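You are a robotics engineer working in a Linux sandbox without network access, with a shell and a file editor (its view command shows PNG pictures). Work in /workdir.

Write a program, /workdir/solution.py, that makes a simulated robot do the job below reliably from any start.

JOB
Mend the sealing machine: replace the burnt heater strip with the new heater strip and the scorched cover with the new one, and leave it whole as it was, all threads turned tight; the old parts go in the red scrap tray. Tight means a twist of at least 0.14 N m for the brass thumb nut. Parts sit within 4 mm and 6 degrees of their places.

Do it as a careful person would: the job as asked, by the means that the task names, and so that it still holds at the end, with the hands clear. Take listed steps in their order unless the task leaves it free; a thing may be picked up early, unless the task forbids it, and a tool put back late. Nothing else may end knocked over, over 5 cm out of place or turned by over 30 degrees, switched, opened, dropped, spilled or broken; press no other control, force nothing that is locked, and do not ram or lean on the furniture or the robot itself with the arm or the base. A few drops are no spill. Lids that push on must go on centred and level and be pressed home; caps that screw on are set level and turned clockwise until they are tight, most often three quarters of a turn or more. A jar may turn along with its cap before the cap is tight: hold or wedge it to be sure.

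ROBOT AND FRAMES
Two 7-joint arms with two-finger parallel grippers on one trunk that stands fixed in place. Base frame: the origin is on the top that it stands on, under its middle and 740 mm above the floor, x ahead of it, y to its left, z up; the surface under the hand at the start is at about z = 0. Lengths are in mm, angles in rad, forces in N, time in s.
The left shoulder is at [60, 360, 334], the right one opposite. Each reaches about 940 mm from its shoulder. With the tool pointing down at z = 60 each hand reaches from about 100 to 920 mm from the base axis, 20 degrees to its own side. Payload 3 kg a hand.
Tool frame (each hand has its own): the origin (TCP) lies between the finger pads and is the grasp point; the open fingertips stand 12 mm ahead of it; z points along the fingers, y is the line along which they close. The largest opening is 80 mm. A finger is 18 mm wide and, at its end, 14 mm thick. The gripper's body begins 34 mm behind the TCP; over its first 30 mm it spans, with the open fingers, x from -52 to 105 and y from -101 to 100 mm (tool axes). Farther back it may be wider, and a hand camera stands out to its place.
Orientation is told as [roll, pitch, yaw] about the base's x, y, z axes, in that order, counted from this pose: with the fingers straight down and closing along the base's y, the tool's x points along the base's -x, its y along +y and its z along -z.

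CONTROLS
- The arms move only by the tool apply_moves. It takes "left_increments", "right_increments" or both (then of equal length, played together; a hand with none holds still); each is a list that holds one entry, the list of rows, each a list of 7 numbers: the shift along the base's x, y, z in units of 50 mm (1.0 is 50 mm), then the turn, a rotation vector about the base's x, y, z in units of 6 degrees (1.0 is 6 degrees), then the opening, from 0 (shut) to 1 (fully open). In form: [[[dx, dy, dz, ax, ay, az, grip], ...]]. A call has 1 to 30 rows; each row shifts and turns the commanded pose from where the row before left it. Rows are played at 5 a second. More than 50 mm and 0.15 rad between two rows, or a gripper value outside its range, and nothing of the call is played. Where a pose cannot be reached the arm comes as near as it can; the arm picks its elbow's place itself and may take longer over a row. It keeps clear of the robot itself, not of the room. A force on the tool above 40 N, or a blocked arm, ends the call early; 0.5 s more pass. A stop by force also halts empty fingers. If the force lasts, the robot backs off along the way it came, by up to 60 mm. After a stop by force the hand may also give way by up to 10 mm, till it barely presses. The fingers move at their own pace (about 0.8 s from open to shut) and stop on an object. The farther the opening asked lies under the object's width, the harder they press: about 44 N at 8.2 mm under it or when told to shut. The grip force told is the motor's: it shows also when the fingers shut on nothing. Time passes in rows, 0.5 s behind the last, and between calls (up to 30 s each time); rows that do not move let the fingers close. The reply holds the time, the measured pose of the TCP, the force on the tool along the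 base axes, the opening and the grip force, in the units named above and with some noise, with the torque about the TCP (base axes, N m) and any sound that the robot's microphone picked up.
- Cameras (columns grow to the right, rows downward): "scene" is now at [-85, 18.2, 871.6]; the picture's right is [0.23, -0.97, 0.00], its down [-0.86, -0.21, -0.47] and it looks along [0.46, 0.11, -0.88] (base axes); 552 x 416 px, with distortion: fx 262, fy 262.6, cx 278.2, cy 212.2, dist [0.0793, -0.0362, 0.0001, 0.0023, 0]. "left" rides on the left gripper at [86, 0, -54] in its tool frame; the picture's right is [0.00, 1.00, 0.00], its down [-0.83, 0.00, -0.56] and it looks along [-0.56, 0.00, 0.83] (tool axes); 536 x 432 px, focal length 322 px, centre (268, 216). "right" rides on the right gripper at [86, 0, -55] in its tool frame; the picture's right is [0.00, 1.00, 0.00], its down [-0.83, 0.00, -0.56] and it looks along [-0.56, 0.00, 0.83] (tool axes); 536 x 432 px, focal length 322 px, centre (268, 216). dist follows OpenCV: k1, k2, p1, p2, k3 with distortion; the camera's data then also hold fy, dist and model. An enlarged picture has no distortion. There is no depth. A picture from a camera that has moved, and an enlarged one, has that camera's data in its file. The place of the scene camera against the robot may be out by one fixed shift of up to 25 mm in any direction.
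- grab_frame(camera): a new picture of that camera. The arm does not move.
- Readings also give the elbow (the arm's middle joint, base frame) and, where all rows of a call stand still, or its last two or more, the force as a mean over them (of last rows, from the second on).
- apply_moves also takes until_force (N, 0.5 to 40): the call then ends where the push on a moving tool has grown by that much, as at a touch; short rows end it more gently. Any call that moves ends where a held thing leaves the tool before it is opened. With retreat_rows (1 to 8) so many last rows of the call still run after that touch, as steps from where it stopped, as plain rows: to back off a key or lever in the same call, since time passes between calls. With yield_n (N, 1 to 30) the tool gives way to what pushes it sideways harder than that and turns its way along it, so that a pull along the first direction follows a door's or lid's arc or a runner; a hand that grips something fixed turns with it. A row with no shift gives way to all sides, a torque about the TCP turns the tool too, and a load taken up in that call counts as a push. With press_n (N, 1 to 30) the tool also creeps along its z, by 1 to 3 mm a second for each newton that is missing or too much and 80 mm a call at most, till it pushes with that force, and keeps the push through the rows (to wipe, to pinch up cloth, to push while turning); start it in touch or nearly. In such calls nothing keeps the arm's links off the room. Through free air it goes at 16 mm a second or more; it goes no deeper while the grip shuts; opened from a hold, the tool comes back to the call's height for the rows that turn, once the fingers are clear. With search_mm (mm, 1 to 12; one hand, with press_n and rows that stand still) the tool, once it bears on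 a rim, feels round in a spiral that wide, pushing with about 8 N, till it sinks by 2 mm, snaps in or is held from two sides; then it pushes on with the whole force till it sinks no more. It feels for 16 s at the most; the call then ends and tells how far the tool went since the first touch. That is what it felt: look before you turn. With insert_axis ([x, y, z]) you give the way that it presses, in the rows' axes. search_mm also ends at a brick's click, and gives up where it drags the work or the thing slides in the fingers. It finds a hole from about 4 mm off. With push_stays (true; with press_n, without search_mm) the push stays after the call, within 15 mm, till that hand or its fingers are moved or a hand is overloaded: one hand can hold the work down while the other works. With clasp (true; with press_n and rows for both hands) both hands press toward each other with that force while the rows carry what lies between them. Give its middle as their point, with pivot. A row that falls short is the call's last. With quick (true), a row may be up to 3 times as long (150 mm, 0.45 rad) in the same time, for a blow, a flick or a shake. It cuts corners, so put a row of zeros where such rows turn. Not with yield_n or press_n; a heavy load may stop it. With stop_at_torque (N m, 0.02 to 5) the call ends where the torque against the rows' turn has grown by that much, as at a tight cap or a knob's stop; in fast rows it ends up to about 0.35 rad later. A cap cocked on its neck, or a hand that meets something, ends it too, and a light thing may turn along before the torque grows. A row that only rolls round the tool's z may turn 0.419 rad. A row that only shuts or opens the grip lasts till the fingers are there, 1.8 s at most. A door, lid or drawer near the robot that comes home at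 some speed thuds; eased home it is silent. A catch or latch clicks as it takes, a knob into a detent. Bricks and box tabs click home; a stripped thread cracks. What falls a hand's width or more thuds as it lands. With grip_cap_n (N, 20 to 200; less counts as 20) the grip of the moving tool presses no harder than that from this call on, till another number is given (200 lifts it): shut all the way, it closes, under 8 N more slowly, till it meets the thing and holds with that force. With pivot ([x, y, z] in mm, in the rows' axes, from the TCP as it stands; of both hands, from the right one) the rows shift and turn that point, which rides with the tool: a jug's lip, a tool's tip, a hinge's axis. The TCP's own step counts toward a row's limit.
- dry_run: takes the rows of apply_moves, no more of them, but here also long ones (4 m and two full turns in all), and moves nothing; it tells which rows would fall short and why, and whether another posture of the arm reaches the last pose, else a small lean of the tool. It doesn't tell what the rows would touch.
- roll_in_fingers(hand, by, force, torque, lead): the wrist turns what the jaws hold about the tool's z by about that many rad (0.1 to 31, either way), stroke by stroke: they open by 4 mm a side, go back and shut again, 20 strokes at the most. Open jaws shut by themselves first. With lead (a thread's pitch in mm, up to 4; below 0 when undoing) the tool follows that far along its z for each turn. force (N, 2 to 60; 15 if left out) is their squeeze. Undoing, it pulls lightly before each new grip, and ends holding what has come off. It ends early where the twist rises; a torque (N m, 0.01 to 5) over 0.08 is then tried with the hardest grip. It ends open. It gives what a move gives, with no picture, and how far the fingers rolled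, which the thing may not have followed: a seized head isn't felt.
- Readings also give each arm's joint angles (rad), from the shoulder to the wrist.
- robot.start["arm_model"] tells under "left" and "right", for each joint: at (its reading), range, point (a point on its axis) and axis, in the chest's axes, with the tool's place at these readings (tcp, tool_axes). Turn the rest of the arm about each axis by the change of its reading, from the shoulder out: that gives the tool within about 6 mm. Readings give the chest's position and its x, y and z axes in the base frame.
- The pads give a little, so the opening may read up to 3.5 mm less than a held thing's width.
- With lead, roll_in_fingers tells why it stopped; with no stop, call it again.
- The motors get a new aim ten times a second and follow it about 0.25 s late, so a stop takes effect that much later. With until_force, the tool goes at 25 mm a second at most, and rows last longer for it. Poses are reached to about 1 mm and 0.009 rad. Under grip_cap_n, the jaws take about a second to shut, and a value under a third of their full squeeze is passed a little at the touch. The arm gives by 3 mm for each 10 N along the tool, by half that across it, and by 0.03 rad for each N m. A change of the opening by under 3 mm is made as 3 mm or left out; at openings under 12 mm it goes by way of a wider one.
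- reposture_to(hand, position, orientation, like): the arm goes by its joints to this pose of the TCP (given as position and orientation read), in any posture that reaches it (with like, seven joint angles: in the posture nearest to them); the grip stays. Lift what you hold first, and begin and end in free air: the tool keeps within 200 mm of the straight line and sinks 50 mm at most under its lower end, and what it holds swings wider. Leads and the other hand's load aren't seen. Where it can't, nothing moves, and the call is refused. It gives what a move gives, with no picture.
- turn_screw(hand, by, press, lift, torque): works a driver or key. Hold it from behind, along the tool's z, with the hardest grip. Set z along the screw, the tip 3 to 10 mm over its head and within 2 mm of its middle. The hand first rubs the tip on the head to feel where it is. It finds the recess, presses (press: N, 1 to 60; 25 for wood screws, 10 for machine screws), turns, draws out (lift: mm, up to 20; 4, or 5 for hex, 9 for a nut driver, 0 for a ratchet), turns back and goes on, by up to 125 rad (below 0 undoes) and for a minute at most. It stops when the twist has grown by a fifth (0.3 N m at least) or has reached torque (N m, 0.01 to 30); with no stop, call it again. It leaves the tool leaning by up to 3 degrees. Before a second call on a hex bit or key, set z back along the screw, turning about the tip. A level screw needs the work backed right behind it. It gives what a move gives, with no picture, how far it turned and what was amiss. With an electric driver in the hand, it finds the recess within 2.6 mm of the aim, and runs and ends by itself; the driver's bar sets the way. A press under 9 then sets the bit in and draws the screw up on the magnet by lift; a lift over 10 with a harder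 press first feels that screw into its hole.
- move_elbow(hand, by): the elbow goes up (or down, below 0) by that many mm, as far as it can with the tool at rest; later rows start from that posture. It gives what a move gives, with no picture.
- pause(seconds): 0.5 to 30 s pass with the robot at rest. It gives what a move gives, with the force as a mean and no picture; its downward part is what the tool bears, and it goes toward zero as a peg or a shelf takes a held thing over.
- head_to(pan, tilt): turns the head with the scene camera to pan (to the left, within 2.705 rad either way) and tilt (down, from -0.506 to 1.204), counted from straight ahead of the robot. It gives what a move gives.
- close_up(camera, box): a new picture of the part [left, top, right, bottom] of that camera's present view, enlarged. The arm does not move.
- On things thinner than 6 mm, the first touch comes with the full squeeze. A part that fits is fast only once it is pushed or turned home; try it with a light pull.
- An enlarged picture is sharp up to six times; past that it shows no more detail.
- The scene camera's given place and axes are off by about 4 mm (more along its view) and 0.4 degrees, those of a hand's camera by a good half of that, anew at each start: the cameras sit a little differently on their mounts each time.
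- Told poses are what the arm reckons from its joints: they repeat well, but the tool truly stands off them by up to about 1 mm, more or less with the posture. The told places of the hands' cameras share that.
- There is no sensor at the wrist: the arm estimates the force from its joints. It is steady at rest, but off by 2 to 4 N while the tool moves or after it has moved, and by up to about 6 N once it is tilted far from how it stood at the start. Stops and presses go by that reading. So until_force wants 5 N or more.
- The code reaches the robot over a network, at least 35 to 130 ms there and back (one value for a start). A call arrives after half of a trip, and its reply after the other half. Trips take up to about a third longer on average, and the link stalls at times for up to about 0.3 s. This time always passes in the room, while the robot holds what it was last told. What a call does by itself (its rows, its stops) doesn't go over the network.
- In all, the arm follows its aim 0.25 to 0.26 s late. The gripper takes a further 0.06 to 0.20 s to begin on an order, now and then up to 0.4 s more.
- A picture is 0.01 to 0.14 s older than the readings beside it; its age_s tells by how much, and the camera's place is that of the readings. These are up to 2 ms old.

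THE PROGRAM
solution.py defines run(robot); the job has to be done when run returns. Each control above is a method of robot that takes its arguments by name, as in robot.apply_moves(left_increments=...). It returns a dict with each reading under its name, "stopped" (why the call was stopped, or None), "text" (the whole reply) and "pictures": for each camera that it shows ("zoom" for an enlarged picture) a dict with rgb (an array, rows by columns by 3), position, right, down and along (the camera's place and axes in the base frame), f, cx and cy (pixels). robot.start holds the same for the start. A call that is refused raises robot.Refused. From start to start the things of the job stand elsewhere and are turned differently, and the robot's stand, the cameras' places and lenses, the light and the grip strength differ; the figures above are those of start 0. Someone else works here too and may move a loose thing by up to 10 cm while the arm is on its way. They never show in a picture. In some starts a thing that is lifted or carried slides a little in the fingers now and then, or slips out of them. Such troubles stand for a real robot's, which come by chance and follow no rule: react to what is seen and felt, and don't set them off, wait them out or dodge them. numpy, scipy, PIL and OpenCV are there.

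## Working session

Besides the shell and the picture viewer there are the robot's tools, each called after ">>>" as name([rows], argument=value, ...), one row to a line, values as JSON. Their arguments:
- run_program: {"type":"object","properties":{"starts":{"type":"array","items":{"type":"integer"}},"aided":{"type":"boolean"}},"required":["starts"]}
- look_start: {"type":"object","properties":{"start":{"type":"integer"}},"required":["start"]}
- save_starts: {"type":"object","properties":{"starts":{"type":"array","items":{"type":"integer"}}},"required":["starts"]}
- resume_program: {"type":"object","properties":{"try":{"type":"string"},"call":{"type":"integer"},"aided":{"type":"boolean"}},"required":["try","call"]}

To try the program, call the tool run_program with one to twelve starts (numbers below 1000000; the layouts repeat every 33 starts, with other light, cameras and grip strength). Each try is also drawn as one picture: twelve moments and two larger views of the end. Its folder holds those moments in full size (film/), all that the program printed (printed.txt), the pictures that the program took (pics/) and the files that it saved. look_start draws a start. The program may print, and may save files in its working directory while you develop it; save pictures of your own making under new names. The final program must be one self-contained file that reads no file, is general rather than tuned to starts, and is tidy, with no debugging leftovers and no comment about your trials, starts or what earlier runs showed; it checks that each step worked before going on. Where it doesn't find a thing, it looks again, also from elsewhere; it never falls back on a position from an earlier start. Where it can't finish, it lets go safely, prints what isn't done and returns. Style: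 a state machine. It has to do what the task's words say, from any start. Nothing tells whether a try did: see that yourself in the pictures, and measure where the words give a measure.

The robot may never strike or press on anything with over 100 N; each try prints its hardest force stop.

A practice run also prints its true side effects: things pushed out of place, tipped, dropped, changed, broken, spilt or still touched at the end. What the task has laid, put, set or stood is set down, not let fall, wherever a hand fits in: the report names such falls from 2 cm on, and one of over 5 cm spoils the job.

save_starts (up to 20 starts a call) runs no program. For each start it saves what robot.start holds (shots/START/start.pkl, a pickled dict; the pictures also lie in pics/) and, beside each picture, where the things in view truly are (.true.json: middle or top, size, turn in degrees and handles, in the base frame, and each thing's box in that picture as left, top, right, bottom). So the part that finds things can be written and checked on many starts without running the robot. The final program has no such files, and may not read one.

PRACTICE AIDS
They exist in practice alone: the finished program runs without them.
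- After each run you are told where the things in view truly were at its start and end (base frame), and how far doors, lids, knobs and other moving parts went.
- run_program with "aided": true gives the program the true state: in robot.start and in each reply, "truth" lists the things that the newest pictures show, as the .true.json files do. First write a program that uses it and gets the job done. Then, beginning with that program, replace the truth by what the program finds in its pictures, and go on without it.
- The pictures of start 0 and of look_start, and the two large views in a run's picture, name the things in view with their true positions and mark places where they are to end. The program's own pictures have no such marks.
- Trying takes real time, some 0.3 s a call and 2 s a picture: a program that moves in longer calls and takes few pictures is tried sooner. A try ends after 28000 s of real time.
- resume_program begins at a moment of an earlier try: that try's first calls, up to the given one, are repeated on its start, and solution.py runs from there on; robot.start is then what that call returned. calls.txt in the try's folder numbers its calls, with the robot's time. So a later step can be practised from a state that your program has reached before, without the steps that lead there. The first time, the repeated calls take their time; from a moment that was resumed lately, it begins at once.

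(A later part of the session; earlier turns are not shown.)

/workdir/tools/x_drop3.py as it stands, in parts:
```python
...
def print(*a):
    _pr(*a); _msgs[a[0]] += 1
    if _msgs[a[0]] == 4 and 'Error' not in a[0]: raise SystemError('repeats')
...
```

```bash
cd /workdir; cat tools/build.py; cat tools/lg.sh; cat tools/an.py; ls tools
```

```text
#!/usr/bin/env python3
"""build.py [dev [state.pkl] [extra.py]] | final"""
import glob,sys
src='\n\n'.join(open(f).read() for f in sorted(glob.glob('/workdir/src/*.py')))
if sys.argv[1]=='dev':
    res=[a for a in sys.argv[2:] if a.endswith('.pkl')]; ex=[a for a in sys.argv[2:] if a.endswith('.py')]
    src+='\n__SRC__=%r\n__RESUME__=%r\n'%(open('/workdir/src/h_job.py').read(),open(res[0],'rb').read() if res else None)+open('/workdir/tools/devhook.py').read()+''.join(open(e).read() for e in ex)
compile(src,'s','exec'); open('/workdir/solution.py','w').write(src)
#!/bin/bash
# lg.sh run first-call last-call [cols] : compact log between two calls
awk -v a=$2 -v b=$3 '/^  #[0-9]+ /{n=substr($1,2)+0} n>=a&&n<=b' /workdir/runs/$1/log.txt | grep -v "^    fit\|< spot\|^  dry" | sed 's/ Tz [-0-9.]*//; s/ *\[[0-9.]*s\]//; s/the force on the tool//; s/changed by as much as was asked.*//; s/^ *//' | cut -c1-${4:-190} | awk '/route.*-> None/{n++; next} {if(n)print "   (" n " None)"; n=0; print}'
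#!/usr/bin/env python3
"""an.py 'NNN*' : what was unusual in the logs"""
import glob,re,sys
for d in sorted(glob.glob('/workdir/runs/'+sys.argv[1]),key=lambda s:int(s.split('start')[1])):
    out=[];state='';fits=[];shown=None;low=[]
    def say(s):
        global shown
        out.append((state+': ' if shown!=state else '')+s); shown=state
    for l in open(d+'/log.txt'):
        l=l.strip()
        if l.startswith('== STATE'): state=l.split()[2]+'@'+l.split()[4]; fits=[]
        elif l.startswith('fit '):
            m=re.match(r'fit (.*) pic (\[.*?\]) d \((.*?)\) s([\d.]+) n(\d+)',l); te=re.search(r'truth err \[(.*?)\] (\S+)',l)
            fits.append((m[1],m[2],m[3],float(m[4]),[float(x) for x in te[1].split()] if te else None))
        elif l.startswith(('SOUGHT','DROP')): say(l)
        elif l.startswith('< spot'):
            r=l.split('->')[1].split()[0]; name=' '.join(l.split('->')[0].split()[2:]); F=[f for f in fits if f[0]==name]; fits=[]
            best=max(F,key=lambda f:f[3]) if F else None
            if r=='None' or (float(r)>4 and not state.startswith(('find_'))): say('spot %s %s pic%s s%.2f TE%s'%(name,r,best and best[1],best[3] if best else 0,best and best[4]))
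            elif best and (best[3]<0.7 or (best[4] and max(map(abs,best[4][:2]))>2.2)): say('weak %s pic%s s%.2f TE%s'%(name,best[1],best[3],best[4]))
        elif l.startswith('HOLD'): say(l)
        elif l.startswith('< lower_onto'):
            if abs(float(l.split('->')[1].split()[0]))>1.6: say('lower '+l.split('->')[1].split()[0])
        elif re.match(r'< (close_in|close_on|bears_twist).*-> False',l): say(l.split('->')[0][2:].strip()+' NO')
        elif l.startswith('< over_stud'):
            a,b=map(float,re.search(r'\[(.*?)\]',l)[1].split())
            if b-a<150: say('sweep %d'%(b-a))
        elif l.startswith('PRINT') or l.startswith('REFUSED'): say('!! '+l[6:120])
        elif l.startswith('#'):
            if 'stopped in' in l and 'as much as was asked' not in l or ('reach' in l and 'move_' not in l): say(l.split()[0]+' '+re.sub(r'.*q \[.*?\]','',l).strip()[:90])
            h=re.search(r"'heard': '(.*?)'",l)
            if h and h[1] not in('snap','pop'): say(l.split()[0]+' heard '+h[1])
        elif l.startswith('END'): out.append(l[:24])
    r=[];[r.append(o) for o in out if not r or r[-1]!=o]
    print(d.split('/')[-1],' | '.join(r)[:int(sys.argv[2]) if len(sys.argv)>2 else 1500])
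an.py
build.py
bundle.py
cal.pkl
cal2.pkl
col.py
cover.txt
cover0.txt
cover1.txt
devhook.py
drops.py
dv.py
e1.py
e10.py
e11.py
e12.py
e13.py
e14.py
e15.py
e16.py
e2.py
e3.py
e4.py
e5.py
e6.py
e7.py
e8.py
e9.py
edges.py
fing.py
fing2.py
geo1.py
geo2.py
geo3.py
geo4.py
layouts.py
lg.sh
lgs.sh
lib.py
lint.py
margins.py
meas.py
mk.sh
model0.py
mont.py
off.py
ortho.py
refit.py
routes.py
sh.py
short.py
show.py
sub.py
t1.py
t_cache.py
t_cal.py
t_cal2.py
t_cover.py
t_drag.py
t_hold.py
t_l.py
t_lay.py
t_nutpic.py
t_plan.py
t_reach.py
t_sd.py
t_search.py
t_seek.py
t_sf.py
t_show.py
t_sp.py
t_spot.py
t_state.py
t_sv.py
t_unseen.py
t_way.py
tab.py
top.py
tr.py
x_drop.py
x_drop3.py
x_fric.py
x_leaf.py
x_turn.py
```

```bash
cd /workdir; cat src/h_job.py
```

```text
# ------------------------------------------------------------------------------------------------------------ the job

RUNNING_GRIP, STROKE_OPENING = 15.2, 29.0
TIGHT_TWIST = 0.14
OVERLOOK = {"left": tool_at(330, 460, 320, 0, 30), "right": tool_at(230, 40, 355, 0, 20)}
# Shifts along and across the finger pads, tried in turn where a part does not go onto its seat.
AIMS_OFF = ((0, 0), (0, 0), (-1.4, 0), (1.4, 0), (0, 1.2), (0, -1.2), (-2.8, 0), (2.8, 0))


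class Mechanic(Handler):
    """What is done to the sealer's parts."""

    def overlook(self, hand):
        """Take a hand to where it sees its side of the table; its camera is measured the first time."""
        self.use(hand)
        for shift in (0, -50, 50):
            self.go(flat(shift, shift / 2) @ OVERLOOK[hand.side], opening=FULL_OPENING)
            if hand.mount is not None or hand.calibrate():
                return
        raise Setback(f"the {hand.side} camera does not make out the fingers")

    def tray_places(self, part):
        """Places in the scrap tray with room for a part and the fingers: the cover on the left, the strip on the right.

        Those a little above the floor come last; they are for where the hand would meet the sealer.
        """
        rows = (25, 33, 15, -33) if part is OLD_COVER else (-32, -38, -24, -16, 20, 30, 38)
        play, beside = 143 - part.length / 2, part.hold.opening / 2 + 14
        outline = skin([block(both(part.length / 2), both(beside), (0, 5))])
        places = [self.at[TRAY] @ flat(x * play, y, TRAY_FLOOR + rise)
                  for rise, y, x in itertools.product((0, 9), rows, (0, 0.5, -0.5, 1, -1))]
        return list(itertools.compress(places, gaps(outline, places, self.room.things(TRAY, part)) > 1))

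    def look_into_tray(self):
        """See where the scrap tray stands, and what should lie in it."""
        self.use(self.right)
        if not self.look_at(self.at[TRAY] @ flat(-25), 310):
            raise Setback("the right hand does not get over the scrap tray")
        view = self.look()
        for part in [TRAY, *filter(self.room.in_tray, SCRAP)]:
            self.spot(part, view)

    def scrapped(self, part):
        """Whether a part lies in the scrap tray, and leaves room there for the strip if that is still to come."""
        return self.room.in_tray(part) and (self.room.in_tray(OLD_STRIP) or bool(self.tray_places(OLD_STRIP)))

    def scrap(self, part):
        """Set a part down in the scrap tray. One that fell in is taken up once more and set down."""
        fell, self.right.dropped = self.right.dropped is part, None
        if self.hand.load:
            self.look_into_tray()
        if fell or not self.scrapped(part):
            self.take(part)
            if self.put(self.tray_places(part)) is None:
                self.lay_down()
            else:
                self.at[part] = level(self.at[part], TRAY_FLOOR)
        self.look_into_tray()
        if not self.scrapped(part):
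            raise Setback(f"the {part.name} is not in the tray")

    def fit_on(self, part, above, slack):
        """Carry a part to its seat on the sealer, and lower it till it bears there. Tells whether it does."""
        hand, beside = self.hand, flat(*self.at[SEALER][:2, 1] * 25, above + 22)
        for aim_off in AIMS_OFF:
            goal = self.seat_for(hand, part) @ inv(hand.held)
            if not self.can_go(beside @ goal, then=[goal]):
                break
            hand.raise_elbow()
            if self.spot(SEALER) > 8:
                continue
            place = self.seat_for(hand, part) @ flat(*aim_off)
            hand.move(beside @ place @ inv(hand.held))
            if self.lower_onto(place, above) < slack:
                self.let_go(place)
                return True
            hand.move(raised(hand.aim, above + 10), pace=4)
        return False

    def put_on(self, part, above, slack):
        """Bring a part onto its seat. One that does not go there as it is held is laid down, to be taken anew."""
        if not self.room.seated(part):
            self.take(part)
            if part.lie == UPSIDE_DOWN:
                self.turn_over()
            if part.lie or not self.fit_on(part, above, slack):
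                self.lay_down()
            else:
                self.spot(part)
        if not self.room.seated(part):
            raise Setback(f"the {part.name} does not lie on its seat")

    def over_stud(self, nut):
        """Bring the right hand over a nut's stud. Returns the yaws between which it can roll there."""
        self.use(self.right)
        hand, seat = self.right, self.room.seat(nut)
        toward_left_arm = self.left.bearing(seat) + 180
        middle = toward_left_arm if nut is LEFT_NUT else heading(seat) - 20
        low, high = (tool_at(*seat[:2, 3], seat[2, 3] + above, middle) for above in (nut.hold.height, 46))
        self.go(high, then=[low], opening=nut.hold.opening)
        hand.raise_elbow()
        free = [min(hand.reaches([pose @ flat(yaw=-side * yaw) for yaw in range(0, 101, 5)]) for pose in (low, high))
                for side in SIDES]
        ends = [middle + side * (5 * count - 15) for side, count in zip(SIDES, free)]
        if ends[1] - ends[0] < 30:
            raise Setback(f"there is no room to turn the {nut.name}")
        return ends

    def sight_stud(self, nut, ends):
        """Look at a nut's end of the sealer from two sides, to know just where the stud is and the nut, if it is on."""
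        hand, views, close_ups = self.right, [], []
        middle, half = np.mean(ends), min(np.ptp(ends) / 2, 40)
        for yaw in (middle - half, middle + half):
            hand.move(tool_at(*hand.aim[:3, 3], yaw))
            views.append(self.look())
            if not hand.load:
                u, v = views[-1].pixels(moved(self.room.seat(nut), (0, 0, 9)))
                close_ups.append(self.look([int(u - 80), int(v - 64), int(u + 80), int(v + 65)]))
        sealer = self.match(views, SEALER, self.at[SEALER])
        if sealer.support < 0.5:
            raise Lost(SEALER, self.at[SEALER], "is not seen where it was left")
        self.room.note(SEALER, sealer.pose)
        if close_ups:
            seen = max((fit(close_ups, nut.solids, raised(self.room.seat(nut), rise), (1, 1, 0, 0, 0, 0),
                            loose=(0, 0, 0.7, 0, 0, 0)) for rise in np.linspace(0, THREAD_LENGTH, 5)),
                       key=lambda seen: seen.support)
            if seen.support < 0.4:
                raise Lost(nut, self.at[nut], "is not seen on its stud")
            self.at[nut] = seen.pose

    def get_round(self, nut):
        """Bring the open fingers round a nut on its stud. Returns the degrees that they can roll there."""
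        hand = self.right
        ends = self.over_stud(nut)
        self.sight_stud(nut, ends)
        grasp = tool_at(*moved(self.at[nut], (0, 0, nut.hold.height)), np.mean(ends))
        hand.settle(raised(grasp, 22), [(0, 0, 0)], 0.3)
        hand.creep(raised(hand.aim, -22), 0)
        if hand.pose[2, 3] - grasp[2, 3] > 2.5:
            raise Setback(f"the fingers do not get round the {nut.name}")
        return np.ptp(ends)

    def gap_under(self, nut):
        return self.at[nut][2, 3] - self.room.seat(nut)[2, 3]

    def spin(self, nut, turns, sweep_, grip=RUNNING_GRIP):
        """Turn a nut on (or off, below 0) in strokes of sweep_ degrees about the hand's present yaw."""
        hand = self.right
        strokes = int(np.ceil(360 * abs(turns) / sweep_))
        stroke = 360 * turns / strokes
        hand.play(hand.rolled(-stroke / 2, STROKE_OPENING))
        for _ in range(strokes):
            start, forth, gap = hand.aim, hand.rolled(stroke, grip), self.gap_under(nut)
            rise = np.clip(gap - THREAD_PITCH * stroke / 360, 0, THREAD_LENGTH) - gap
            back = [pose for pose, _ in reversed(forth)] + [start, raised(start, rise)]
            if hand.play([(start, grip), *forth, forth[-1], *((pose, STROKE_OPENING) for pose in back)]):
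                hand.grip(STROKE_OPENING)
                raise Setback(f"the hand was stopped while turning the {nut.name}")
            self.at[nut] = raised(self.at[nut], rise)
        hand.play(hand.rolled(stroke / 2, STROKE_OPENING))

    def unscrew(self, nut):
        hand, sweep_ = self.right, self.get_round(nut)
        for turns in (max((THREAD_LENGTH - self.gap_under(nut)) / THREAD_PITCH + 0.25, 0.5), 1.0, 1.0, 2.0):
            self.spin(nut, -0.5, sweep_, grip=0)
            self.spin(nut, -turns, sweep_)
            start = hand.aim
            if not self.close_on(nut):
                raise Setback(f"the {nut.name} is not between the fingers")
            if not hand.feel(14, 1.0, 8):
                hand.move(raised(hand.aim, 14))
                return
            hand.grip_nothing(STROKE_OPENING)
            self.at[nut] = start @ hand.held
            hand.move(start)
        raise Setback(f"the {nut.name} does not come off")

    def nut_off(self, nut):
        if self.room.seated(nut):
            self.unscrew(nut)
        if not self.room.parked(nut):
            self.take(nut)
            self.lay_down()

    def start_nut(self, nut):
        """Set the nut in the hand on its stud and run it down. Tells whether it went on.

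        A nut that is upside down sinks deeper before it bears, and takes no thread.
        """
        hand = self.right
        for aim_off in AIMS_OFF:
            if nut.lie or tilt(pitched(180) @ hand.held) > 8:
                break
            ends = self.over_stud(nut)
            self.sight_stud(nut, ends)
            place = flat(*moved(self.room.seat(nut), (0, 0, THREAD_LENGTH)), np.mean(ends)) @ flat(*aim_off)
            above = self.lower_onto(place, 13, 0.25)
            if above < -2.2:
                nut.assume(UPSIDE_DOWN)
            elif above < 2.5:
                hand.grip_nothing(STROKE_OPENING)
                self.at[nut] = place
                hand.move(tool_at(*hand.aim[:2, 3], place[2, 3] + nut.hold.height + 0.5, np.mean(ends)))
                self.spin(nut, THREAD_LENGTH / THREAD_PITCH + 0.25, np.ptp(ends))
                hand.move(raised(hand.aim, 30), pace=10)
                return True
            hand.move(raised(hand.aim, 18), pace=4)
        return False

    def nut_on(self, nut):
        """Bring a nut onto its stud. One that does not go there as it is held is laid down, to be taken anew."""
        if not self.room.seated(nut):
            self.take(nut)
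            if not self.start_nut(nut):
                self.lay_down()
                raise Setback(f"the {nut.name} does not go onto its stud")

    def bears_twist(self, sweep_):
        """Turn the nut on in the hardest grip. It is tight once its corners force the fingers apart under twist.

        The stroke ends there, since past a corner the squeeze would turn it back.
        """
        hand, middle = self.right, self.right.aim
        hand.play(hand.rolled(-sweep_ / 2, STROKE_OPENING))
        slack, widths, twist, tight = hand.twist(), [], 0.0, False
        hand.grip(0)
        while not tight and len(widths) < sweep_ // 4:
            hand.play(hand.rolled(4, 0) * 2)
            widths.append(hand.read("width"))
            twist = max(twist, hand.read("torque")[2] - slack)
            tight = twist > TIGHT_TWIST and widths[-1] > min(widths) + 0.5
        hand.grip(STROKE_OPENING)
        hand.move(middle)
        return tight

    def tighten(self, nut):
        """Turn a nut on till it is seen down on the strip and felt tight. Tells whether it got so.

        One that does not is taken off again, and from then on held to be upside down.
        """
        if not self.room.seated(nut):
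            return False
        for _ in range(4):
            sweep_, gap = self.get_round(nut), self.gap_under(nut)
            tight = gap < 1.5 and self.bears_twist(min(sweep_, 80))
            if not tight:
                self.spin(nut, max(gap / THREAD_PITCH, 0) + 0.5, sweep_)
            self.right.move(raised(self.right.aim, 30), pace=10)
            if tight:
                return True
        self.unscrew(nut)
        nut.assume(UPSIDE_DOWN)
        return False

    def press_frame(self):
        """Press on the frame's rails, harder and harder. Tells whether it was heard to click home."""
        self.use(self.right)
        hand, rails = self.right, self.room.seat(FRAME) @ tool_at(0, 0, 20)
        self.go(raised(rails, 25), then=[raised(rails, 2)], opening=29)
        hand.settle(raised(rails, 10), [(0, 0, 0)], 0.6, 3)
        hand.feel(-14)
        hand.heard = ""
        for force in (12, 19, 24, 29):
            if "snap" not in hand.heard:
                hand.follow([hand.aim] * 8, press_n=force)
        hand.release(70)
        return "snap" in hand.heard


class Job(Mechanic):
    """The state machine. Each state is a method that returns the next state's name.

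    After a setback the arms regroup, and the state begins anew and skips what is already done. Where a thing has been
    lost, the state retrieve comes first. step is the last of the regular states that was begun.
    """

    def __init__(self, robot):
        super().__init__(robot)
        self.state = self.step = STEPS[0]
        self.loss = None

    def find_sealer(self):
        for hand in (self.right, self.left):
            hand.move(raised(hand.aim, max(350 - hand.aim[2, 3], 0)), opening=FULL_OPENING)
        self.overlook(self.right)
        self.find(WHOLE_SEALER, flat(250, 100, 0, 90))
        self.at[SEALER] = self.at.pop(WHOLE_SEALER)
        for part in AS_FOUND:
            self.at[part] = self.room.seat(part)
        return "find_leaflet"

    def find_leaflet(self):
        sealer, views = self.at[SEALER], [self.look()]
        self.go(tool_at(*sealer[:2, 3] + (0, 20), 380))
        views.append(self.look())
        seen = max((fit(views, LEAFLET, sealer @ flat(x, y), (22, 14, 0, 0, 0, 9), self.room.things())
                    for x in (-20, 20, 60) for y in range(-370, -210, 25)), key=lambda seen: seen.merit)
        sure = seen.support > 0.7 and seen.spread[:2].max() < 3
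        self.room.leaflet = ([LEAFLET_ROOM], seen.pose) if sure else ([BEHIND_SEALER], sealer)
        return "find_tray"

    def find_tray(self):
        beside = flat(*self.at[SEALER][:2, 3] + (30, -290))
        self.look_at(beside, 400)
        self.find(TRAY, beside)
        return "frame_off"

    def frame_off(self):
        if not self.room.parked(FRAME):
            self.take(FRAME, pull=32)
            self.lay_down()
        return "old_cover_out"

    def old_cover_out(self):
        self.scrap(OLD_COVER)
        return "right_nut_off"

    def right_nut_off(self):
        self.nut_off(RIGHT_NUT)
        return "left_nut_off"

    def left_nut_off(self):
        self.nut_off(LEFT_NUT)
        return "old_strip_out"

    def old_strip_out(self):
        self.scrap(OLD_STRIP)
        return "find_spares"

    def find_spares(self):
        self.overlook(self.left)
        self.find(NEW_STRIP, flat(300, 420, RESTS))
        self.find(NEW_COVER, flat(300, 480, TRAY_FLOOR))
        self.at[SPARES_TRAY] = self.at[NEW_STRIP] @ inv(SPARE_RESTS[NEW_STRIP])
        return "new_strip_on"

    def new_strip_on(self):
        self.put_on(NEW_STRIP, 23, 2.5)
        return "left_nut_on"

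    def left_nut_on(self):
        self.nut_on(LEFT_NUT)
        return "left_nut_tight"

    def left_nut_tight(self):
        return "right_nut_on" if self.tighten(LEFT_NUT) else "left_nut_on"

    def right_nut_on(self):
        self.nut_on(RIGHT_NUT)
        return "right_nut_tight"

    def right_nut_tight(self):
        return "new_cover_on" if self.tighten(RIGHT_NUT) else "right_nut_on"

    def new_cover_on(self):
        self.put_on(NEW_COVER, 19, 2.5)
        return "frame_on"

    def frame_on(self):
        self.put_on(FRAME, 20, 3.5)
        return "frame_home"

    def frame_home(self):
        if self.room.seated(FRAME) and (self.press_frame() or not self.lift(FRAME, pull=7)):
            return "inspect"
        return "frame_on"

    def inspect(self):
        self.look_into_tray()
        for part in SCRAP:
            if not self.room.in_tray(part):
                self.scrap(part)
        self.look_at(self.at[SEALER] @ flat(0, 30, DECK), 260)
        view = self.look()
        for part in (SEALER, FRAME):
            self.spot(part, view)
        return "hands_clear" if self.room.seated(FRAME) else "frame_on"

    def hands_clear(self):
        self.go(ASIDE["right"], opening=FULL_OPENING)
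        return "done"

    def retrieve(self):
        hand = self.hand
        hand.move(raised(hand.aim, max(min(50, 200 - hand.aim[2, 3]), 0)), pace=10)
        self.seek(self.loss.part, self.loss.near)
        return "regroup"

    def regroup(self):
        self.go_aside(self.idle, to_rest=True)
        self.go_aside(self.hand)
        return self.step

    def give_up(self):
        """Set down what is held, lift the hand away, and tell what is left to do."""
        hand = self.hand
        try:
            if hand.load:
                hand.creep(raised(hand.aim, -hand.aim[2, 3]), 10)
                self.let_go()
            hand.move(raised(hand.aim, max(200 - hand.aim[2, 3], 0)), pace=15, until_force=15)
        except (Setback, hand.robot.Refused) as trouble:
            print(f"While letting go: {trouble}.")
        print("Not done:", ", ".join(step.replace("_", " ") for step in STEPS[STEPS.index(self.step):]))

    def work(self):
        visits = Counter()
        while self.state != "done":
            self.step = self.state if self.state in STEPS else self.step
            visits[self.step, self.state] += 1
            if visits[self.step, self.state] > MOST_VISITS:
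                return self.give_up()
            try:
                self.state = getattr(self, self.state)()
            except Lost as loss:
                print(f"{self.state}: {loss}.")
                self.state, self.loss = "retrieve", loss
            except (Setback, self.hand.robot.Refused) as trouble:
                print(f"{self.state}: {trouble}.")
                self.state = "regroup" if self.state in STEPS else self.state
        print("The sealer is mended.")


STEPS = ("find_sealer", "find_leaflet", "find_tray", "frame_off", "old_cover_out", "right_nut_off", "left_nut_off",
         "old_strip_out", "find_spares", "new_strip_on", "left_nut_on", "left_nut_tight", "right_nut_on",
         "right_nut_tight", "new_cover_on", "frame_on", "frame_home", "inspect", "hands_clear")
MOST_VISITS = 10


def run(robot):
    Job(robot).work()
```

```bash
cd /workdir; cat tools/devhook.py; ls runs/048_start361; ls runs/049_start5000; cat runs/049_start5000/printed.txt
```

```text
# ---------------------------------------------------------------- dev only
import json, pickle, time, traceback, os
np.set_printoptions(suppress=True, precision=2, linewidth=250)
_log = open('log.txt', 'w'); _print = print
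def L(*a): _print(*a, file=_log); _log.flush()
def print(*a): _print(*a); L('PRINT', *a)
_G = dict(t=0, calls=0, truth=[], pic=0, job=None)
def _ps(P):
    r = Rotation.from_matrix(P[:3, :3]).as_euler('xyz', degrees=True); return '(%.1f %.1f %.1f | %.1f %.1f %.2f)' % (*P[:3, 3], *r)
class _Proxy:
    def __init__(s, r): s.r = r; s.start = r.start; s.Refused = r.Refused
    def __getattr__(s, n):
        def f(**kw):
            _G['calls'] += 1
            try: rep = getattr(s.r, n)(**kw)
            except s.r.Refused as e: L('  REFUSED', n, e); raise
            _G['t'] = rep.get('time_s', _G['t'])
            if 'truth' in rep and rep.get('pictures'): _G['truth'] = rep['truth']
            if n == 'dry_run':
                if 'every' not in rep['text']: L('  dry', rep['text'][:170].replace('\n', ' '))
            elif n not in ('grab_frame', 'close_up'):
                h = kw.get('hand') or ('left' if 'left_increments' in kw else 'right')
                o = {k: v for k, v in kw.items() if 'increments' not in k and k not in ('hand', 'position', 'orientation', 'like')}
                x = {k[:25]: v for k, v in rep.items() if k in ('heard',) or 'reach' in k}
                R = Rotation.from_euler('xyz', rep[h + '_orientation']).as_euler('ZYX', degrees=True)
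                L('  #%d %.1f %s %s n%d' % (_G['calls'], _G['t'], h[0].upper(), n[:5], len(kw.get(h + '_increments', [[]])[0])), rep[h + '_position'], R.round(1), 'F', rep[h + '_contact_force'], 'Tz', rep[h + '_torque'][2], 'w', rep[h + '_width'], 'q', np.array(rep[h + '_joint angles']).round(1)[[0, 2, 6]], o or '', (rep['stopped'] or '')[:90], x or '')
            return rep
        return f
_NAMES = {'whole sealer': 'bar sealer', 'sealer': 'bar sealer', 'scrap tray': 'red scrap tray', 'burnt strip': 'burnt heater strip', 'new strip': 'new heater strip', 'left nut': 'brass thumb nut', 'right nut': 'brass thumb nut'}
def _terr(part, pose):
    T = [t for t in _G['truth'] if t['name'] == _NAMES.get(part.name, part.name)]
    if not T: return ''
    t = min(T, key=lambda t: np.linalg.norm(np.array(t.get('centre', t.get('top'))[:2]) - pose[:2, 3]))
    if part in (SEALER, WHOLE_SEALER): P = flat(*t['centre'][:2], 0, t['yaw'] + 180) @ flat(0, 25)
    elif part is TRAY: P = flat(*t.get('centre', t.get('top'))[:2], 0, t['yaw'] + 90)
    else: P = flat(*t['centre'][:2], t['foot_top_z'][0], t['yaw'])
    return 'truth err %s %.2f tilt %s' % ((pose - P)[:3, 3].round(1), wrap(heading(pose) - heading(P), 180), t.get('tilt'))
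_fit = fit
_ALL = [WHOLE_SEALER, SEALER, TRAY, SPARES_TRAY, FRAME, OLD_COVER, NEW_COVER, OLD_STRIP, NEW_STRIP, *NUTS]
def fit(views, solids, pose, spans=LYING, others=(), loose=None):
    r = _fit(views, solids, pose, spans, others, loose)
    if _G.get('quiet'): return r
    part = next((p for p in _ALL if p.solids is solids), None)
    L('    fit', part.name if part else '-', 'pic', [getattr(v, 'n', -1) for v in views], 'd', _ps(inv(pose) @ r.pose), 's%.2f n%d' % (r.support, 100*r.merit), 'sp', r.spread[:3], _terr(part, r.pose) if part else '')
    with open('fits.pkl', 'ab') as f: pickle.dump(dict(part=part.name if part else None, pics=[getattr(v, 'n', -1) for v in views], screens=[[([s.corners for s in so], p) for so, p in v.screens] for v in views], prior=pose, pose=r.pose, spans=spans, loose=loose, support=r.support, at={p.name: q for p, q in _G['job'].at.items()}), f)
    return r
_view = Hand.view
def _v(self, box=None):
    v = _view(self, box); _G['pic'] += 1; v.n = _G['pic']
    cv2.imwrite('v%03d.png' % v.n, v.rgb[:, :, ::-1].astype(np.uint8))
    with open('views.pkl', 'ab') as f: pickle.dump(dict(n=v.n, camera=v.camera, f=v.f, cx=v.middle[0] + .5, cy=v.middle[1] + .5, white=v.white, tool=self.pose, width=self.read('width'), load=self.load and self.load.name, held=self.held, truth=_G['truth']), f)
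    return v
Hand.view = _v
def _wrap(cls, name):
    g = getattr(cls, name)
    def f(self, *a, **k):
        d = ' '.join(x.name if isinstance(x, Part) else x.side if isinstance(x, Hand) else '' for x in a); t = time.process_time()
        if name in _STATES:
            L('== STATE', name, 'call', _G['calls'], 't', _G['t'])
            pickle.dump(dict(at={p.name: q for p, q in self.at.items()}, leaflet=([x.corners for x in self.room.leaflet[0]], self.room.leaflet[1]), lies={p.name: p.lie for p in _ALL}, step=self.step, working=self.hand.side,
                loss=self.loss and (None, self.loss.part.name, self.loss.near),
                hands={h.side: dict(aim=h.aim, opening=h.opening, mount=h.mount, white=h.white, load=h.load and h.load.name, held=h.held) for h in (self.left, self.right)}, state=name, call=_G['calls']), open('state_%s_%d.pkl' % (name, _G['calls']), 'wb'))
        if name == 'seek': _G['quiet'] = True
        try: r = g(self, *a, **k)
        finally:
            if name == 'seek': _G['quiet'] = False
        if name == 'seek': L('SOUGHT', a[0].name, 'lie', a[0].lie, _ps(self.at[a[0]]), _terr(a[0], self.at[a[0]]))
        if name not in _STATES: L('  <', name, d, '->', _ps(r) if isinstance(r, np.ndarray) and r.shape == (4, 4) else np.round(r, 2) if isinstance(r, float) or name == 'over_stud' else ('z%d %s' % (max(c[2, 3] for c in r), _ps(r[-1])) if name == 'route' and r else r), '[%.1fs]' % (time.process_time() - t))
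        return r
    setattr(cls, name, f)
_STATES = [*STEPS, 'retrieve', 'regroup']
for _n in _STATES: _wrap(Job, _n)
for _c, _ns in ((Looker, 'spot seek'), (Handler, 'hover close_in close_on lower_onto lay_down dislodge turn_over'), (Mechanic, 'over_stud sight_stud bears_twist gap_under_'), (Room, 'route'), (Hand, 'twist')):
    for _n in _ns.split():
        if hasattr(_c, _n): _wrap(_c, _n)
def run(robot):
    robot = _Proxy(robot); job = _G['job'] = Job(robot)
    if __RESUME__:
        S = pickle.loads(__RESUME__); N = {p.name: p for p in _ALL}; job.state, job.step = S['state'], S.get('step') or S.get('interrupted') or S['state']; job.hand = getattr(job, S.get('working') or (S['loss'][0] if S['state'] == 'retrieve' else 'left' if S['state'] == 'new_strip_on' else 'right')); _G['calls'] = S['call']
        job.at.update({N[p]: q for p, q in S['at'].items()}); job.room.leaflet = [Solid(c) for c in S['leaflet'][0]], S['leaflet'][1]
        for n, k in S.get('lies', {n: 1 for n in S.get('lying', [])}).items(): N[n].assume(k)
        if SPARES_TRAY not in job.at and NEW_COVER in job.at: job.at[SPARES_TRAY] = job.at[NEW_COVER] @ inv(SPARE_RESTS[NEW_COVER])
        if S['loss']: job.loss = Lost(N[S['loss'][1]], S['loss'][2], '')
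        for h in (job.left, job.right): vars(h).update(S['hands'][h.side]); h.load = N.get(h.load)
    try: job.work()
    except Exception: print(traceback.format_exc()[-700:])
    L('END t', _G['t'], 'calls', _G['calls'], 'cpu', time.process_time()); _print('t', _G['t'])
_ch = Looker.check_hold
def _c(self, view):
    hand = self.hand; b = hand.held; _ch(self, view); d = inv(b) @ hand.held; a = np.degrees(Rotation.from_matrix(d[:3, :3]).magnitude())
    if np.linalg.norm(d[:3, 3]) > 2 or a > 1.5: L('HOLD', hand.load.name, 'pic', view.n, _ps(d), _terr(hand.load, hand.pose @ hand.held).replace('truth err', 'TE'))
Looker.check_hold = _c
calls.txt
film
film.png
fits.pkl
log.txt
pics
printed.txt
solution.py
state_find_leaflet_12.pkl
state_find_sealer_0.pkl
state_find_spares_188.pkl
state_find_tray_16.pkl
state_frame_home_463.pkl
state_frame_off_19.pkl
state_frame_on_429.pkl
state_hands_clear_479.pkl
state_inspect_473.pkl
state_left_nut_off_115.pkl
state_left_nut_on_229.pkl
state_left_nut_tight_285.pkl
state_new_cover_on_395.pkl
state_new_strip_on_199.pkl
state_old_cover_out_42.pkl
state_old_strip_out_162.pkl
state_right_nut_off_68.pkl
state_right_nut_on_314.pkl
state_right_nut_tight_358.pkl
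v001.png
v002.png
v003.png
v004.png
v005.png
v006.png
v007.png
v008.png
v009.png
v010.png
v011.png
v012.png
v013.png
v014.png
v015.png
v016.png
v017.png
v018.png
v019.png
v020.png
v021.png
v022.png
v023.png
v024.png
v025.png
v026.png
v027.png
v028.png
v029.png
v030.png
v031.png
v032.png
v033.png
v034.png
v035.png
v036.png
v037.png
v038.png
v039.png
v040.png
v041.png
v042.png
v043.png
v044.png
v045.png
v046.png
v047.png
v048.png
v049.png
v050.png
v051.png
v052.png
v053.png
v054.png
v055.png
v056.png
v057.png
v058.png
v059.png
v060.png
v061.png
v062.png
v063.png
v064.png
v065.png
v066.png
v067.png
v068.png
v069.png
v070.png
v071.png
v072.png
v073.png
v074.png
v075.png
v076.png
views.pkl
calls.txt
film
film.png
pics
printed.txt
solution.py
The sealer is mended.
```

```bash
cd /workdir; cat src/d_hand.py
```

```text
# ------------------------------------------------------------------------------------------------------------ a hand

FULL_OPENING, EMPTY = 80.0, 2.0
ROWS_A_CALL = 30


class Setback(Exception):
    """Something went otherwise than planned; the step may be tried again."""


class Lost(Setback):
    """A thing is not where it should be, and has to be looked for near that pose."""

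    def __init__(self, part, near, how):
        super().__init__(f"the {part.name} {how}")
        self.part, self.near = part, near


class Hand:
    """An arm with its gripper and its camera.

    aim and opening are what it was last told. load is the part that it holds, and held is that part's pose in the
    tool's frame. dropped is the last part that fell from it.
    """

    def __init__(self, robot, side, readings):
        self.robot, self.side, self.readings = robot, side, readings
        self.sign = 1 if side == "left" else -1
        self.shoulder = np.array([60.0, 360.0 * self.sign, 334.0])
        self.aim, self.opening = self.pose, min(self.read("width"), FULL_OPENING)
        self.mount = self.white = self.load = self.held = self.dropped = None
        self.heard = ""

    def read(self, name):
        return self.readings[f"{self.side}_{name}"]

    @property
    def pose(self):
        turn = Rotation.from_euler("xyz", self.read("orientation")).as_matrix()
        return rigid(turn @ FINGERS_DOWN, self.read("position"))

    def call(self, control, **arguments):
        reply = getattr(self.robot, control)(**arguments)
        self.readings.update(reply)
        self.heard += str(reply.get("heard", ""))
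        return reply

    def bearing(self, pose):
        """The direction from the shoulder to a pose, in degrees."""
        return np.degrees(np.arctan2(*(pose[:3, 3] - self.shoulder)[1::-1]))

    def wrist_yaw(self, pose):
        """The tool's yaw, counted the way round that the wrist can turn."""
        middle = self.bearing(pose) - 45 * self.sign
        return middle + wrap(np.degrees(np.arctan2(-pose[1, 0] - pose[0, 1], pose[1, 1] - pose[0, 0])) - middle)

    def wrist_turn(self, start, end):
        """The change of yaw from start to end. A slight one goes the short way even at the end of the wrist's range."""
        turn = self.wrist_yaw(end) - self.wrist_yaw(start)
        return wrap(turn) if abs(wrap(turn)) < 30 else turn

    def between(self, start, end, shares):
        """Poses at these shares of the straight way from start to end."""
        yaw, turn = self.wrist_yaw(start), self.wrist_turn(start, end)
        first, last = flat(yaw=-yaw) @ rigid(start[:3, :3]), flat(yaw=-yaw - turn) @ rigid(end[:3, :3])
        tip, shift = np.degrees(turn_between(first, last)), end[:3, 3] - start[:3, 3]
        return [flat(*(start[:3, 3] + s * shift), yaw + s * turn) @ nudge([0, 0, 0, *(s * tip)]) @ first
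                for s in shares]

    def swing(self, start, end):
        """The degrees that the tool turns from start to end."""
        return max(abs(self.wrist_turn(start, end)), np.degrees(np.linalg.norm(turn_between(start, end))))

    def trace(self, corners, pace, turn=7.0):
        """Poses along a way through the corners, at most pace (mm) and turn (degrees) apart."""
        poses = []
        for start, end in zip(corners, corners[1:]):
            count = int(max(np.linalg.norm((end - start)[:3, 3]) / pace, self.swing(start, end) / turn) - 1e-6) + 1
            poses += self.between(start, end, np.arange(1, count + 1) / count)
        return poses

    def increments(self, steps):
        before = [self.aim] + [pose for pose, _ in steps]
        rows = [[*(pose - last)[:3, 3] / 50, *np.degrees(turn_between(last, pose)) / 6, opening / FULL_OPENING]
                for last, (pose, opening) in zip(before, steps)]
        return {f"{self.side}_increments": [np.array(rows).tolist()]}

    def reaches(self, poses):
        """How many of the poses the arm would reach, one after the other."""
        report = self.robot.dry_run(**self.increments([(pose, self.opening) for pose in poses]))["text"]
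        short = re.search(r"row (\d+)", report)
        return int(short.group(1)) - 1 if short else len(poses)

    def play(self, steps, **options):
        """Go through the steps, each a pose and an opening. Tells whether it was stopped on the way."""
        for first in range(0, len(steps), ROWS_A_CALL):
            batch = steps[first:first + ROWS_A_CALL]
            reply = self.call("apply_moves", **self.increments(batch), **options)
            halted = bool(reply["stopped"]) or any("out of reach" in key for key in reply)
            self.aim, self.opening = batch[-1]
            if halted or np.linalg.norm((self.pose - self.aim)[:3, 3]) > 5:
                self.aim = self.pose
            if self.load and (self.read("width") < EMPTY or "left the tool" in str(reply["stopped"])):
                self.dropped, self.load = self.load, None
                raise Lost(self.dropped, self.pose @ self.held, "has left the fingers")
            if halted:
                return True
        return False

    def follow(self, poses, opening=None, **options):
        return self.play([(pose, self.opening if opening is None else opening) for pose in poses], **options)

    def move(self, *corners, pace=40.0, **options):
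        """Go straight from corner to corner, and wait a row at each so that it is not cut."""
        return self.follow(self.trace([self.aim, *(pose for pose in corners for _ in range(2))], pace), **options)

    def feel(self, rise, pace=0.7, force=6.0):
        """Go slowly up or down. Tells whether that much force came up before the end."""
        return self.move(raised(self.aim, rise), pace=pace, until_force=force)

    def creep(self, goal, slow=4.0, force=8.0):
        """Go toward a goal till that much force comes up, over the last stretch at a slow pace."""
        way = (goal - self.aim)[:3, 3]
        near = flat(*-unit(way) * min(slow, np.linalg.norm(way))) @ goal
        self.follow(self.trace([self.aim, near], 2.5) + self.trace([near, goal, goal], 0.7), until_force=force)

    def release(self, rise):
        """Ease off after a press, and lift the hand away."""
        self.follow([self.aim] * 6, press_n=2)
        self.move(raised(self.aim, rise), pace=10)
        self.aim = self.pose

    def grip(self, opening):
        self.follow([self.aim] * 2, opening)

    def take_up(self, part, pose):
        """Note that the fingers have shut on a part at that pose, which centres and squares it between them."""
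        middle = flat(*part.bulk.corners.mean(0))
        lying = inv(self.pose) @ pose @ middle
        pitch = np.degrees(np.arctan2(lying[0, 2], lying[2, 2]))
        self.load, self.held = part, flat(lying[0, 3], 0, lying[2, 3]) @ pitched(pitch) @ inv(middle)

    def grip_nothing(self, opening):
        self.load = None
        self.grip(opening)

    def rolled(self, degrees, opening):
        """Steps that roll the tool about its own axis, clockwise as seen from behind it."""
        count = int(abs(degrees) / 23) + 1
        return [(self.aim @ flat(yaw=degrees * (i + 1) / count), opening) for i in range(count)]

    def twist(self):
        """The torque about the upright, as the mean of a few readings."""
        return np.mean([self.call("pause", seconds=0.5)[f"{self.side}_torque"][2] for _ in range(3)])

    def settle(self, goal, points, tolerance=0.35, tries=6):
        """Come down onto the goal, aiming off against the joints' play till the points (tool frame) are there."""
        aim = goal
        for _ in range(tries):
            if self.move(raised(aim, 3), aim):
                raise Setback(f"the {self.side} hand was stopped on its way")
            if np.linalg.norm((moved(goal, points) - moved(self.pose, points))[:, :2], axis=1).max() < tolerance:
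                return
            turn = Rotation.from_rotvec(0.75 * turn_between(self.pose, goal)).as_matrix()
            aim = rigid(turn @ aim[:3, :3], aim[:3, 3] + 0.75 * (goal - self.pose)[:3, 3])

    def take_posture(self, pose, joints):
        """Take the tool to a pose through free air, with the arm near these joint angles, if the arm finds a way."""
        orientation = Rotation.from_matrix(pose[:3, :3] @ FINGERS_DOWN).as_euler("xyz")
        with suppress(self.robot.Refused):
            self.call("reposture_to", hand=self.side, position=pose[:3, 3].tolist(),
                      orientation=orientation.tolist(), like=list(joints))
        self.aim = self.pose

    def raise_elbow(self):
        """The elbow sinks sideways with every sweep of the arm, which costs the wrist some of its range."""
        if abs(self.read("joint angles")[2]) > 0.6:
            self.call("move_elbow", hand=self.side, by=120)
            self.aim = self.pose

    def calibrate(self):
        """Find the camera's true place on the gripper from where it sees the open fingers. Tells whether it did."""
        picture = self.call("grab_frame", camera=self.side)["pictures"][self.side]
        axes = Rotation.from_matrix(np.array([picture["right"], picture["down"], picture["along"]]).T).as_matrix()
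        view = View(picture, inv(self.pose) @ rigid(axes, picture["position"]))
        pads = max((fit([view], pad_lines(FULL_OPENING), flat(*view.camera[:3, 2] * farther), (8, 8, 8, 0, 0, 0),
                        loose=(0, 0, 0, 0.3, 0.05, 0.3)) for farther in range(-15, 16, 5)), key=lambda seen: seen.merit)
        if pads.support > 0.78:
            self.mount, self.white = inv(pads.pose) @ view.camera, view.white
        return self.mount is not None

    def view(self, box=None):
        """What the hand's camera sees, or the box of it enlarged."""
        if box is None:
            picture = self.call("grab_frame", camera=self.side)["pictures"][self.side]
        else:
            picture = self.call("close_up", camera=self.side, box=box)["pictures"]["zoom"]
        return View(picture, self.pose @ self.mount, [(fingers(self.read("width")), self.pose)], self.white)
```

```bash
cd /workdir; for r in 048_start361 045_start308 045_start300; do echo "=== $r"; awk '/== STATE (left|right)_nut_tight/{p=1} /== STATE (right_nut_on|new_cover_on)/{p=0} p' runs/$r/log.txt | grep -v "^    fit\|^  dry\|route" | sed 's/ q \[.*\] / /' | cut -c1-150 | awk '/twist/{q=1} q{print} /bears_twist/{q=0}'; done
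```

```text
=== 048_start361
  < twist  -> 0.03 [0.0s]
  #309 580.7 R apply n2 [256.7, 180.0, 81.7] [177.7   0.    0. ] F [0.9, 1.1, 0.1] Tz 0.14 w 20.1   
  #310 581.7 R apply n2 [256.6, 180.0, 81.7] [174.2   0.    0. ] F [0.6, 2.4, 0.1] Tz 0.24 w 20.1   
  #311 582.6 R apply n2 [257.1, 180.0, 81.7] [170.3   0.    0. ] F [-0.7, 1.7, 0.9] Tz 0.23 w 20.8   
  #312 583.8 R apply n2 [257.1, 180.0, 81.6] [169.7   0.    0. ] F [-0.8, 0.4, 0.6] Tz -0.08 w 28.8   
  #313 585.5 R apply n6 [257.3, 180.0, 81.5] [138.   -0.2   0.1] F [-0.5, 1.4, -0.4] Tz -0.11 w 28.8   
  < bears_twist  -> True [0.0s]
  < twist  -> -0.04 [0.0s]
  #381 719.3 R apply n2 [270.1, -76.0, 82.0] [113.1  -0.1   0.1] F [-1.1, 0.9, 0.8] Tz -0.04 w 20.8   
  #382 720.3 R apply n2 [270.2, -76.4, 82.0] [109.3  -0.1   0.2] F [0.8, -1.3, 1.0] Tz 0.14 w 21.1   
  #383 721.2 R apply n2 [270.2, -76.3, 82.0] [105.5  -0.1   0.2] F [0.9, -0.7, -0.8] Tz 0.2 w 21.1   
  #384 722.1 R apply n2 [270.1, -76.2, 82.0] [101.3  -0.1   0.2] F [-0.4, 0.9, 1.8] Tz 0.06 w 21.1   
  #385 723.1 R apply n2 [270.1, -76.1, 82.0] [97.1 -0.1  0.2] F [0.3, -0.6, 1.8] Tz 0.09 w 20.8   
  #386 724.0 R apply n2 [270.1, -76.2, 82.0] [93.  -0.2  0.1] F [0.2, 2.8, 1.4] Tz -0.1 w 20.5   
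  #387 725.0 R apply n2 [270.1, -76.4, 82.0] [89.1 -0.2  0.1] F [-0.2, 0.0, 1.7] Tz -0.22 w 20.1   
  #388 725.9 R apply n2 [270.0, -76.5, 82.0] [85.3 -0.3  0.1] F [0.6, -0.2, 1.7] Tz 0.0 w 19.8   
  #389 726.8 R apply n2 [270.0, -76.2, 82.0] [81.6 -0.3  0.1] F [1.0, 1.6, -0.5] Tz 0.16 w 19.8   
  #390 727.8 R apply n2 [270.1, -76.0, 82.0] [77.6 -0.3  0.1] F [-0.6, -0.3, 0.2] Tz 0.23 w 19.8   
  #391 728.7 R apply n2 [269.9, -76.5, 82.0] [73.6  0.   0. ] F [-1.7, 0.2, 2.4] Tz 0.06 w 20.1   
  #392 729.7 R apply n2 [270.0, -76.4, 82.1] [69.8  0.1  0.1] F [-3.7, 0.2, 2.7] Tz 0.17 w 20.5   
  #393 730.8 R apply n2 [271.0, -76.4, 82.1] [69.2  0.1  0.1] F [-1.3, 0.6, 1.6] Tz -0.09 w 28.5   
  #394 731.7 R apply n2 [271.0, -76.3, 82.1] [72.9  0.1  0.1] F [0.4, 0.3, -0.4] Tz -0.08 w 28.5   
  < bears_twist  -> True [0.1s]
=== 045_start308
  < twist  -> 0.05 [0.0s]
  #313 609.1 R apply n2 [260.8, 247.9, 81.8] [-169.4    0.2    0.1] F [0.0, 2.1, 0.9] Tz -0.06 w 20.1   
  #314 610.0 R apply n2 [260.8, 247.9, 81.8] [-173.3    0.2    0.1] F [-1.1, -0.1, 1.5] Tz -0.1 w 19.9   
  #315 611.0 R apply n2 [260.7, 248.0, 81.8] [-176.6    0.2    0.1] F [0.7, 0.7, 0.4] Tz 0.25 w 19.8   
  #316 611.9 R apply n2 [260.2, 247.9, 81.6] [179.6   0.1   0.1] F [-3.9, -2.9, 4.0] Tz 0.39 w 19.9   
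  #317 612.9 R apply n2 [260.6, 248.0, 81.6] [175.2   0.1   0.1] F [1.4, -0.7, 3.3] Tz 0.42 w 20.3   
  #318 613.8 R apply n2 [260.3, 248.0, 81.6] [171.4   0.1   0.1] F [2.2, 1.2, 0.5] Tz 0.18 w 20.7   
  #319 615.0 R apply n2 [260.6, 247.9, 81.6] [170.9   0.1   0.1] F [2.5, -0.1, 1.0] Tz 0.07 w 28.7   
  #320 616.3 R apply n4 [260.7, 247.9, 81.2] [150.9   0.2  -0.2] F [1.1, -0.3, 0.2] Tz 0.05 w 28.7   
  < bears_twist  -> True [0.0s]
  < twist  -> 0.12 [0.0s]
  #390 755.2 R apply n2 [261.7, -8.7, 80.8] [110.5  -0.1  -0.1] F [0.6, -0.3, -0.2] Tz 0.21 w 20.1   
  #391 756.1 R apply n2 [261.7, -8.8, 81.0] [106.7  -0.1   0. ] F [0.0, -0.7, -0.3] Tz 0.3 w 20.5   
  #392 757.1 R apply n2 [261.7, -8.5, 81.0] [102.6  -0.1  -0. ] F [0.7, 1.1, 0.6] Tz 0.28 w 20.7   
  #393 758.0 R apply n2 [261.6, -8.4, 81.0] [98.8 -0.1 -0. ] F [0.4, 0.2, 0.6] Tz 0.22 w 21.1   
  #394 759.2 R apply n2 [261.6, -8.4, 80.9] [98.3 -0.1  0. ] F [-0.3, -0.2, 0.3] Tz 0.01 w 29.1   
  #395 760.7 R apply n5 [261.9, -8.5, 80.8] [70.4 -0.2 -0. ] F [1.0, 1.9, 1.3] Tz 0.06 w 29.1   
  < bears_twist  -> True [0.0s]
=== 045_start300
  < twist  -> 0.11 [0.0s]
  #348 704.1 R apply n2 [205.0, 278.0, 81.9] [-174.7    0.3    0.2] F [0.7, 1.4, 1.1] Tz 0.03 w 21.0   
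  #349 705.1 R apply n2 [205.2, 278.0, 81.8] [-178.3    0.2    0.2] F [0.4, 1.9, 0.3] Tz 0.25 w 20.8   
  #350 706.1 R apply n2 [205.5, 278.0, 81.8] [177.6   0.2   0.2] F [-0.1, -1.3, 3.4] Tz 0.15 w 20.5   
  #351 707.2 R apply n2 [205.3, 278.0, 81.8] [173.4   0.1   0.1] F [-0.2, -0.6, 0.8] Tz 0.07 w 20.0   
  #352 708.2 R apply n2 [206.0, 277.8, 81.7] [169.4   0.1   0. ] F [0.4, -0.8, 0.4] Tz 0.19 w 19.8   
  #353 709.2 R apply n2 [205.6, 277.9, 81.7] [166.1   0.1   0. ] F [0.8, 0.3, 0.4] Tz 0.47 w 19.8   
  #354 710.2 R apply n2 [204.9, 278.0, 81.8] [162.4   0.1   0. ] F [-0.3, 1.5, 1.0] Tz 0.55 w 20.0   
  #355 711.3 R apply n2 [205.2, 277.9, 81.8] [158.3   0.1   0. ] F [-1.3, 0.3, 2.0] Tz 0.49 w 20.2   
  #356 712.3 R apply n2 [205.1, 278.0, 81.8] [154.2   0.   -0.1] F [-1.0, 1.1, 1.7] Tz 0.34 w 20.8   
  #357 713.5 R apply n2 [205.0, 278.0, 81.8] [153.7   0.    0. ] F [-1.2, 0.7, 1.2] Tz 0.1 w 28.8   
  #358 714.5 R apply n2 [204.6, 278.1, 81.6] [150.5   0.    0. ] F [-1.3, 1.0, 1.5] Tz 0.21 w 28.8   
  < bears_twist  -> True [0.0s]
  < twist  -> -0.03 [0.0s]
  #456 918.9 R apply n2 [218.3, 23.2, 81.1] [113.5  -0.2  -0.2] F [-4.5, -1.1, 1.1] Tz 0.07 w 20.0   
  #457 919.9 R apply n2 [218.4, 23.1, 81.0] [109.8  -0.2  -0.1] F [-3.9, -0.7, 0.4] Tz 0.16 w 20.2   
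  #458 921.0 R apply n2 [218.3, 23.1, 80.9] [105.7  -0.1  -0.1] F [-2.9, -0.7, -0.3] Tz 0.15 w 20.8   
  #459 923.0 R apply n2 [218.3, 23.1, 80.9] [105.7  -0.1   0. ] F [0.0, 0.5, -0.3] Tz -0.18 w 28.8   
  #460 924.8 R apply n6 [219.0, 23.4, 81.7] [73.3 -0.3  0. ] F [-0.1, -0.2, -0.5] Tz 0.22 w 28.8   
  < bears_twist  -> True [0.0s]
```

```bash
cd /workdir; sed -n '312,314p;393,396p' runs/048_start361/calls.txt | cut -c1-200; echo; sed -n '394,396p' runs/045_start308/calls.txt | cut -c1-200; echo; sed -n '459,461p' runs/045_start300/calls.txt | cut -c1-200
cat > tools/x_tight.py <<'EOF'
import numpy as np
def run(robot):
    S = robot.start
    def nut(rep):
        T = [t for t in rep['truth'] if 'nut' in t['name']]
        p = np.array(S['right_position'][:2])
        t = min(T, key=lambda t: np.linalg.norm(np.array(t.get('centre', t.get('top'))[:2]) - p))
        return t['yaw']
    def go(deg, g, n=2):
        return robot.apply_moves(right_increments=[[[0, 0, 0, 0, 0, deg / 6, g]] + [[0, 0, 0, 0, 0, 0, g]] * (n - 1)])
    def tq(n=10):
        a = [robot.pause(seconds=0.5) for _ in range(n)]
        return np.mean([r['right_torque'][2] for r in a]), np.std([r['right_torque'][2] for r in a]), a[-1]
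    yaw0 = np.degrees(S['right_orientation'][2])
    if abs(yaw0 - 72.9) < 0.25 and S['right_position'][1] < -70:
        go(7, 29 / 80)
    base, sd, r = tq(20)
    y0 = nut(robot.grab_frame(camera='right'))
    print('base %.3f sd %.3f yaw %.1f nut %s' % (base, sd, np.degrees(r['right_orientation'][2]), y0))
    go(0, 0, 3)
    for i in range(9):
        m, sd, r = tq()
        y = nut(robot.grab_frame(camera='right'))
        print('tool %.1f T %.2f w %.1f nut %+.1f F %.0f' % (np.degrees(r['right_orientation'][2]), m - base, r['right_width'], y - y0, r['right_grasp_force']))
        go(-1.6, 0)
EOF
cp tools/x_tight.py solution.py
```

```text
312 583.8 s apply_moves
313 585.5 s apply_moves
314 586.8 s apply_moves
393 730.8 s apply_moves
394 731.7 s apply_moves
395 733.1 s apply_moves
396 733.3 s dry_run

394 759.2 s apply_moves
395 760.7 s apply_moves
396 762.1 s apply_moves

459 923.0 s apply_moves
460 924.8 s apply_moves
461 926.3 s apply_moves
```

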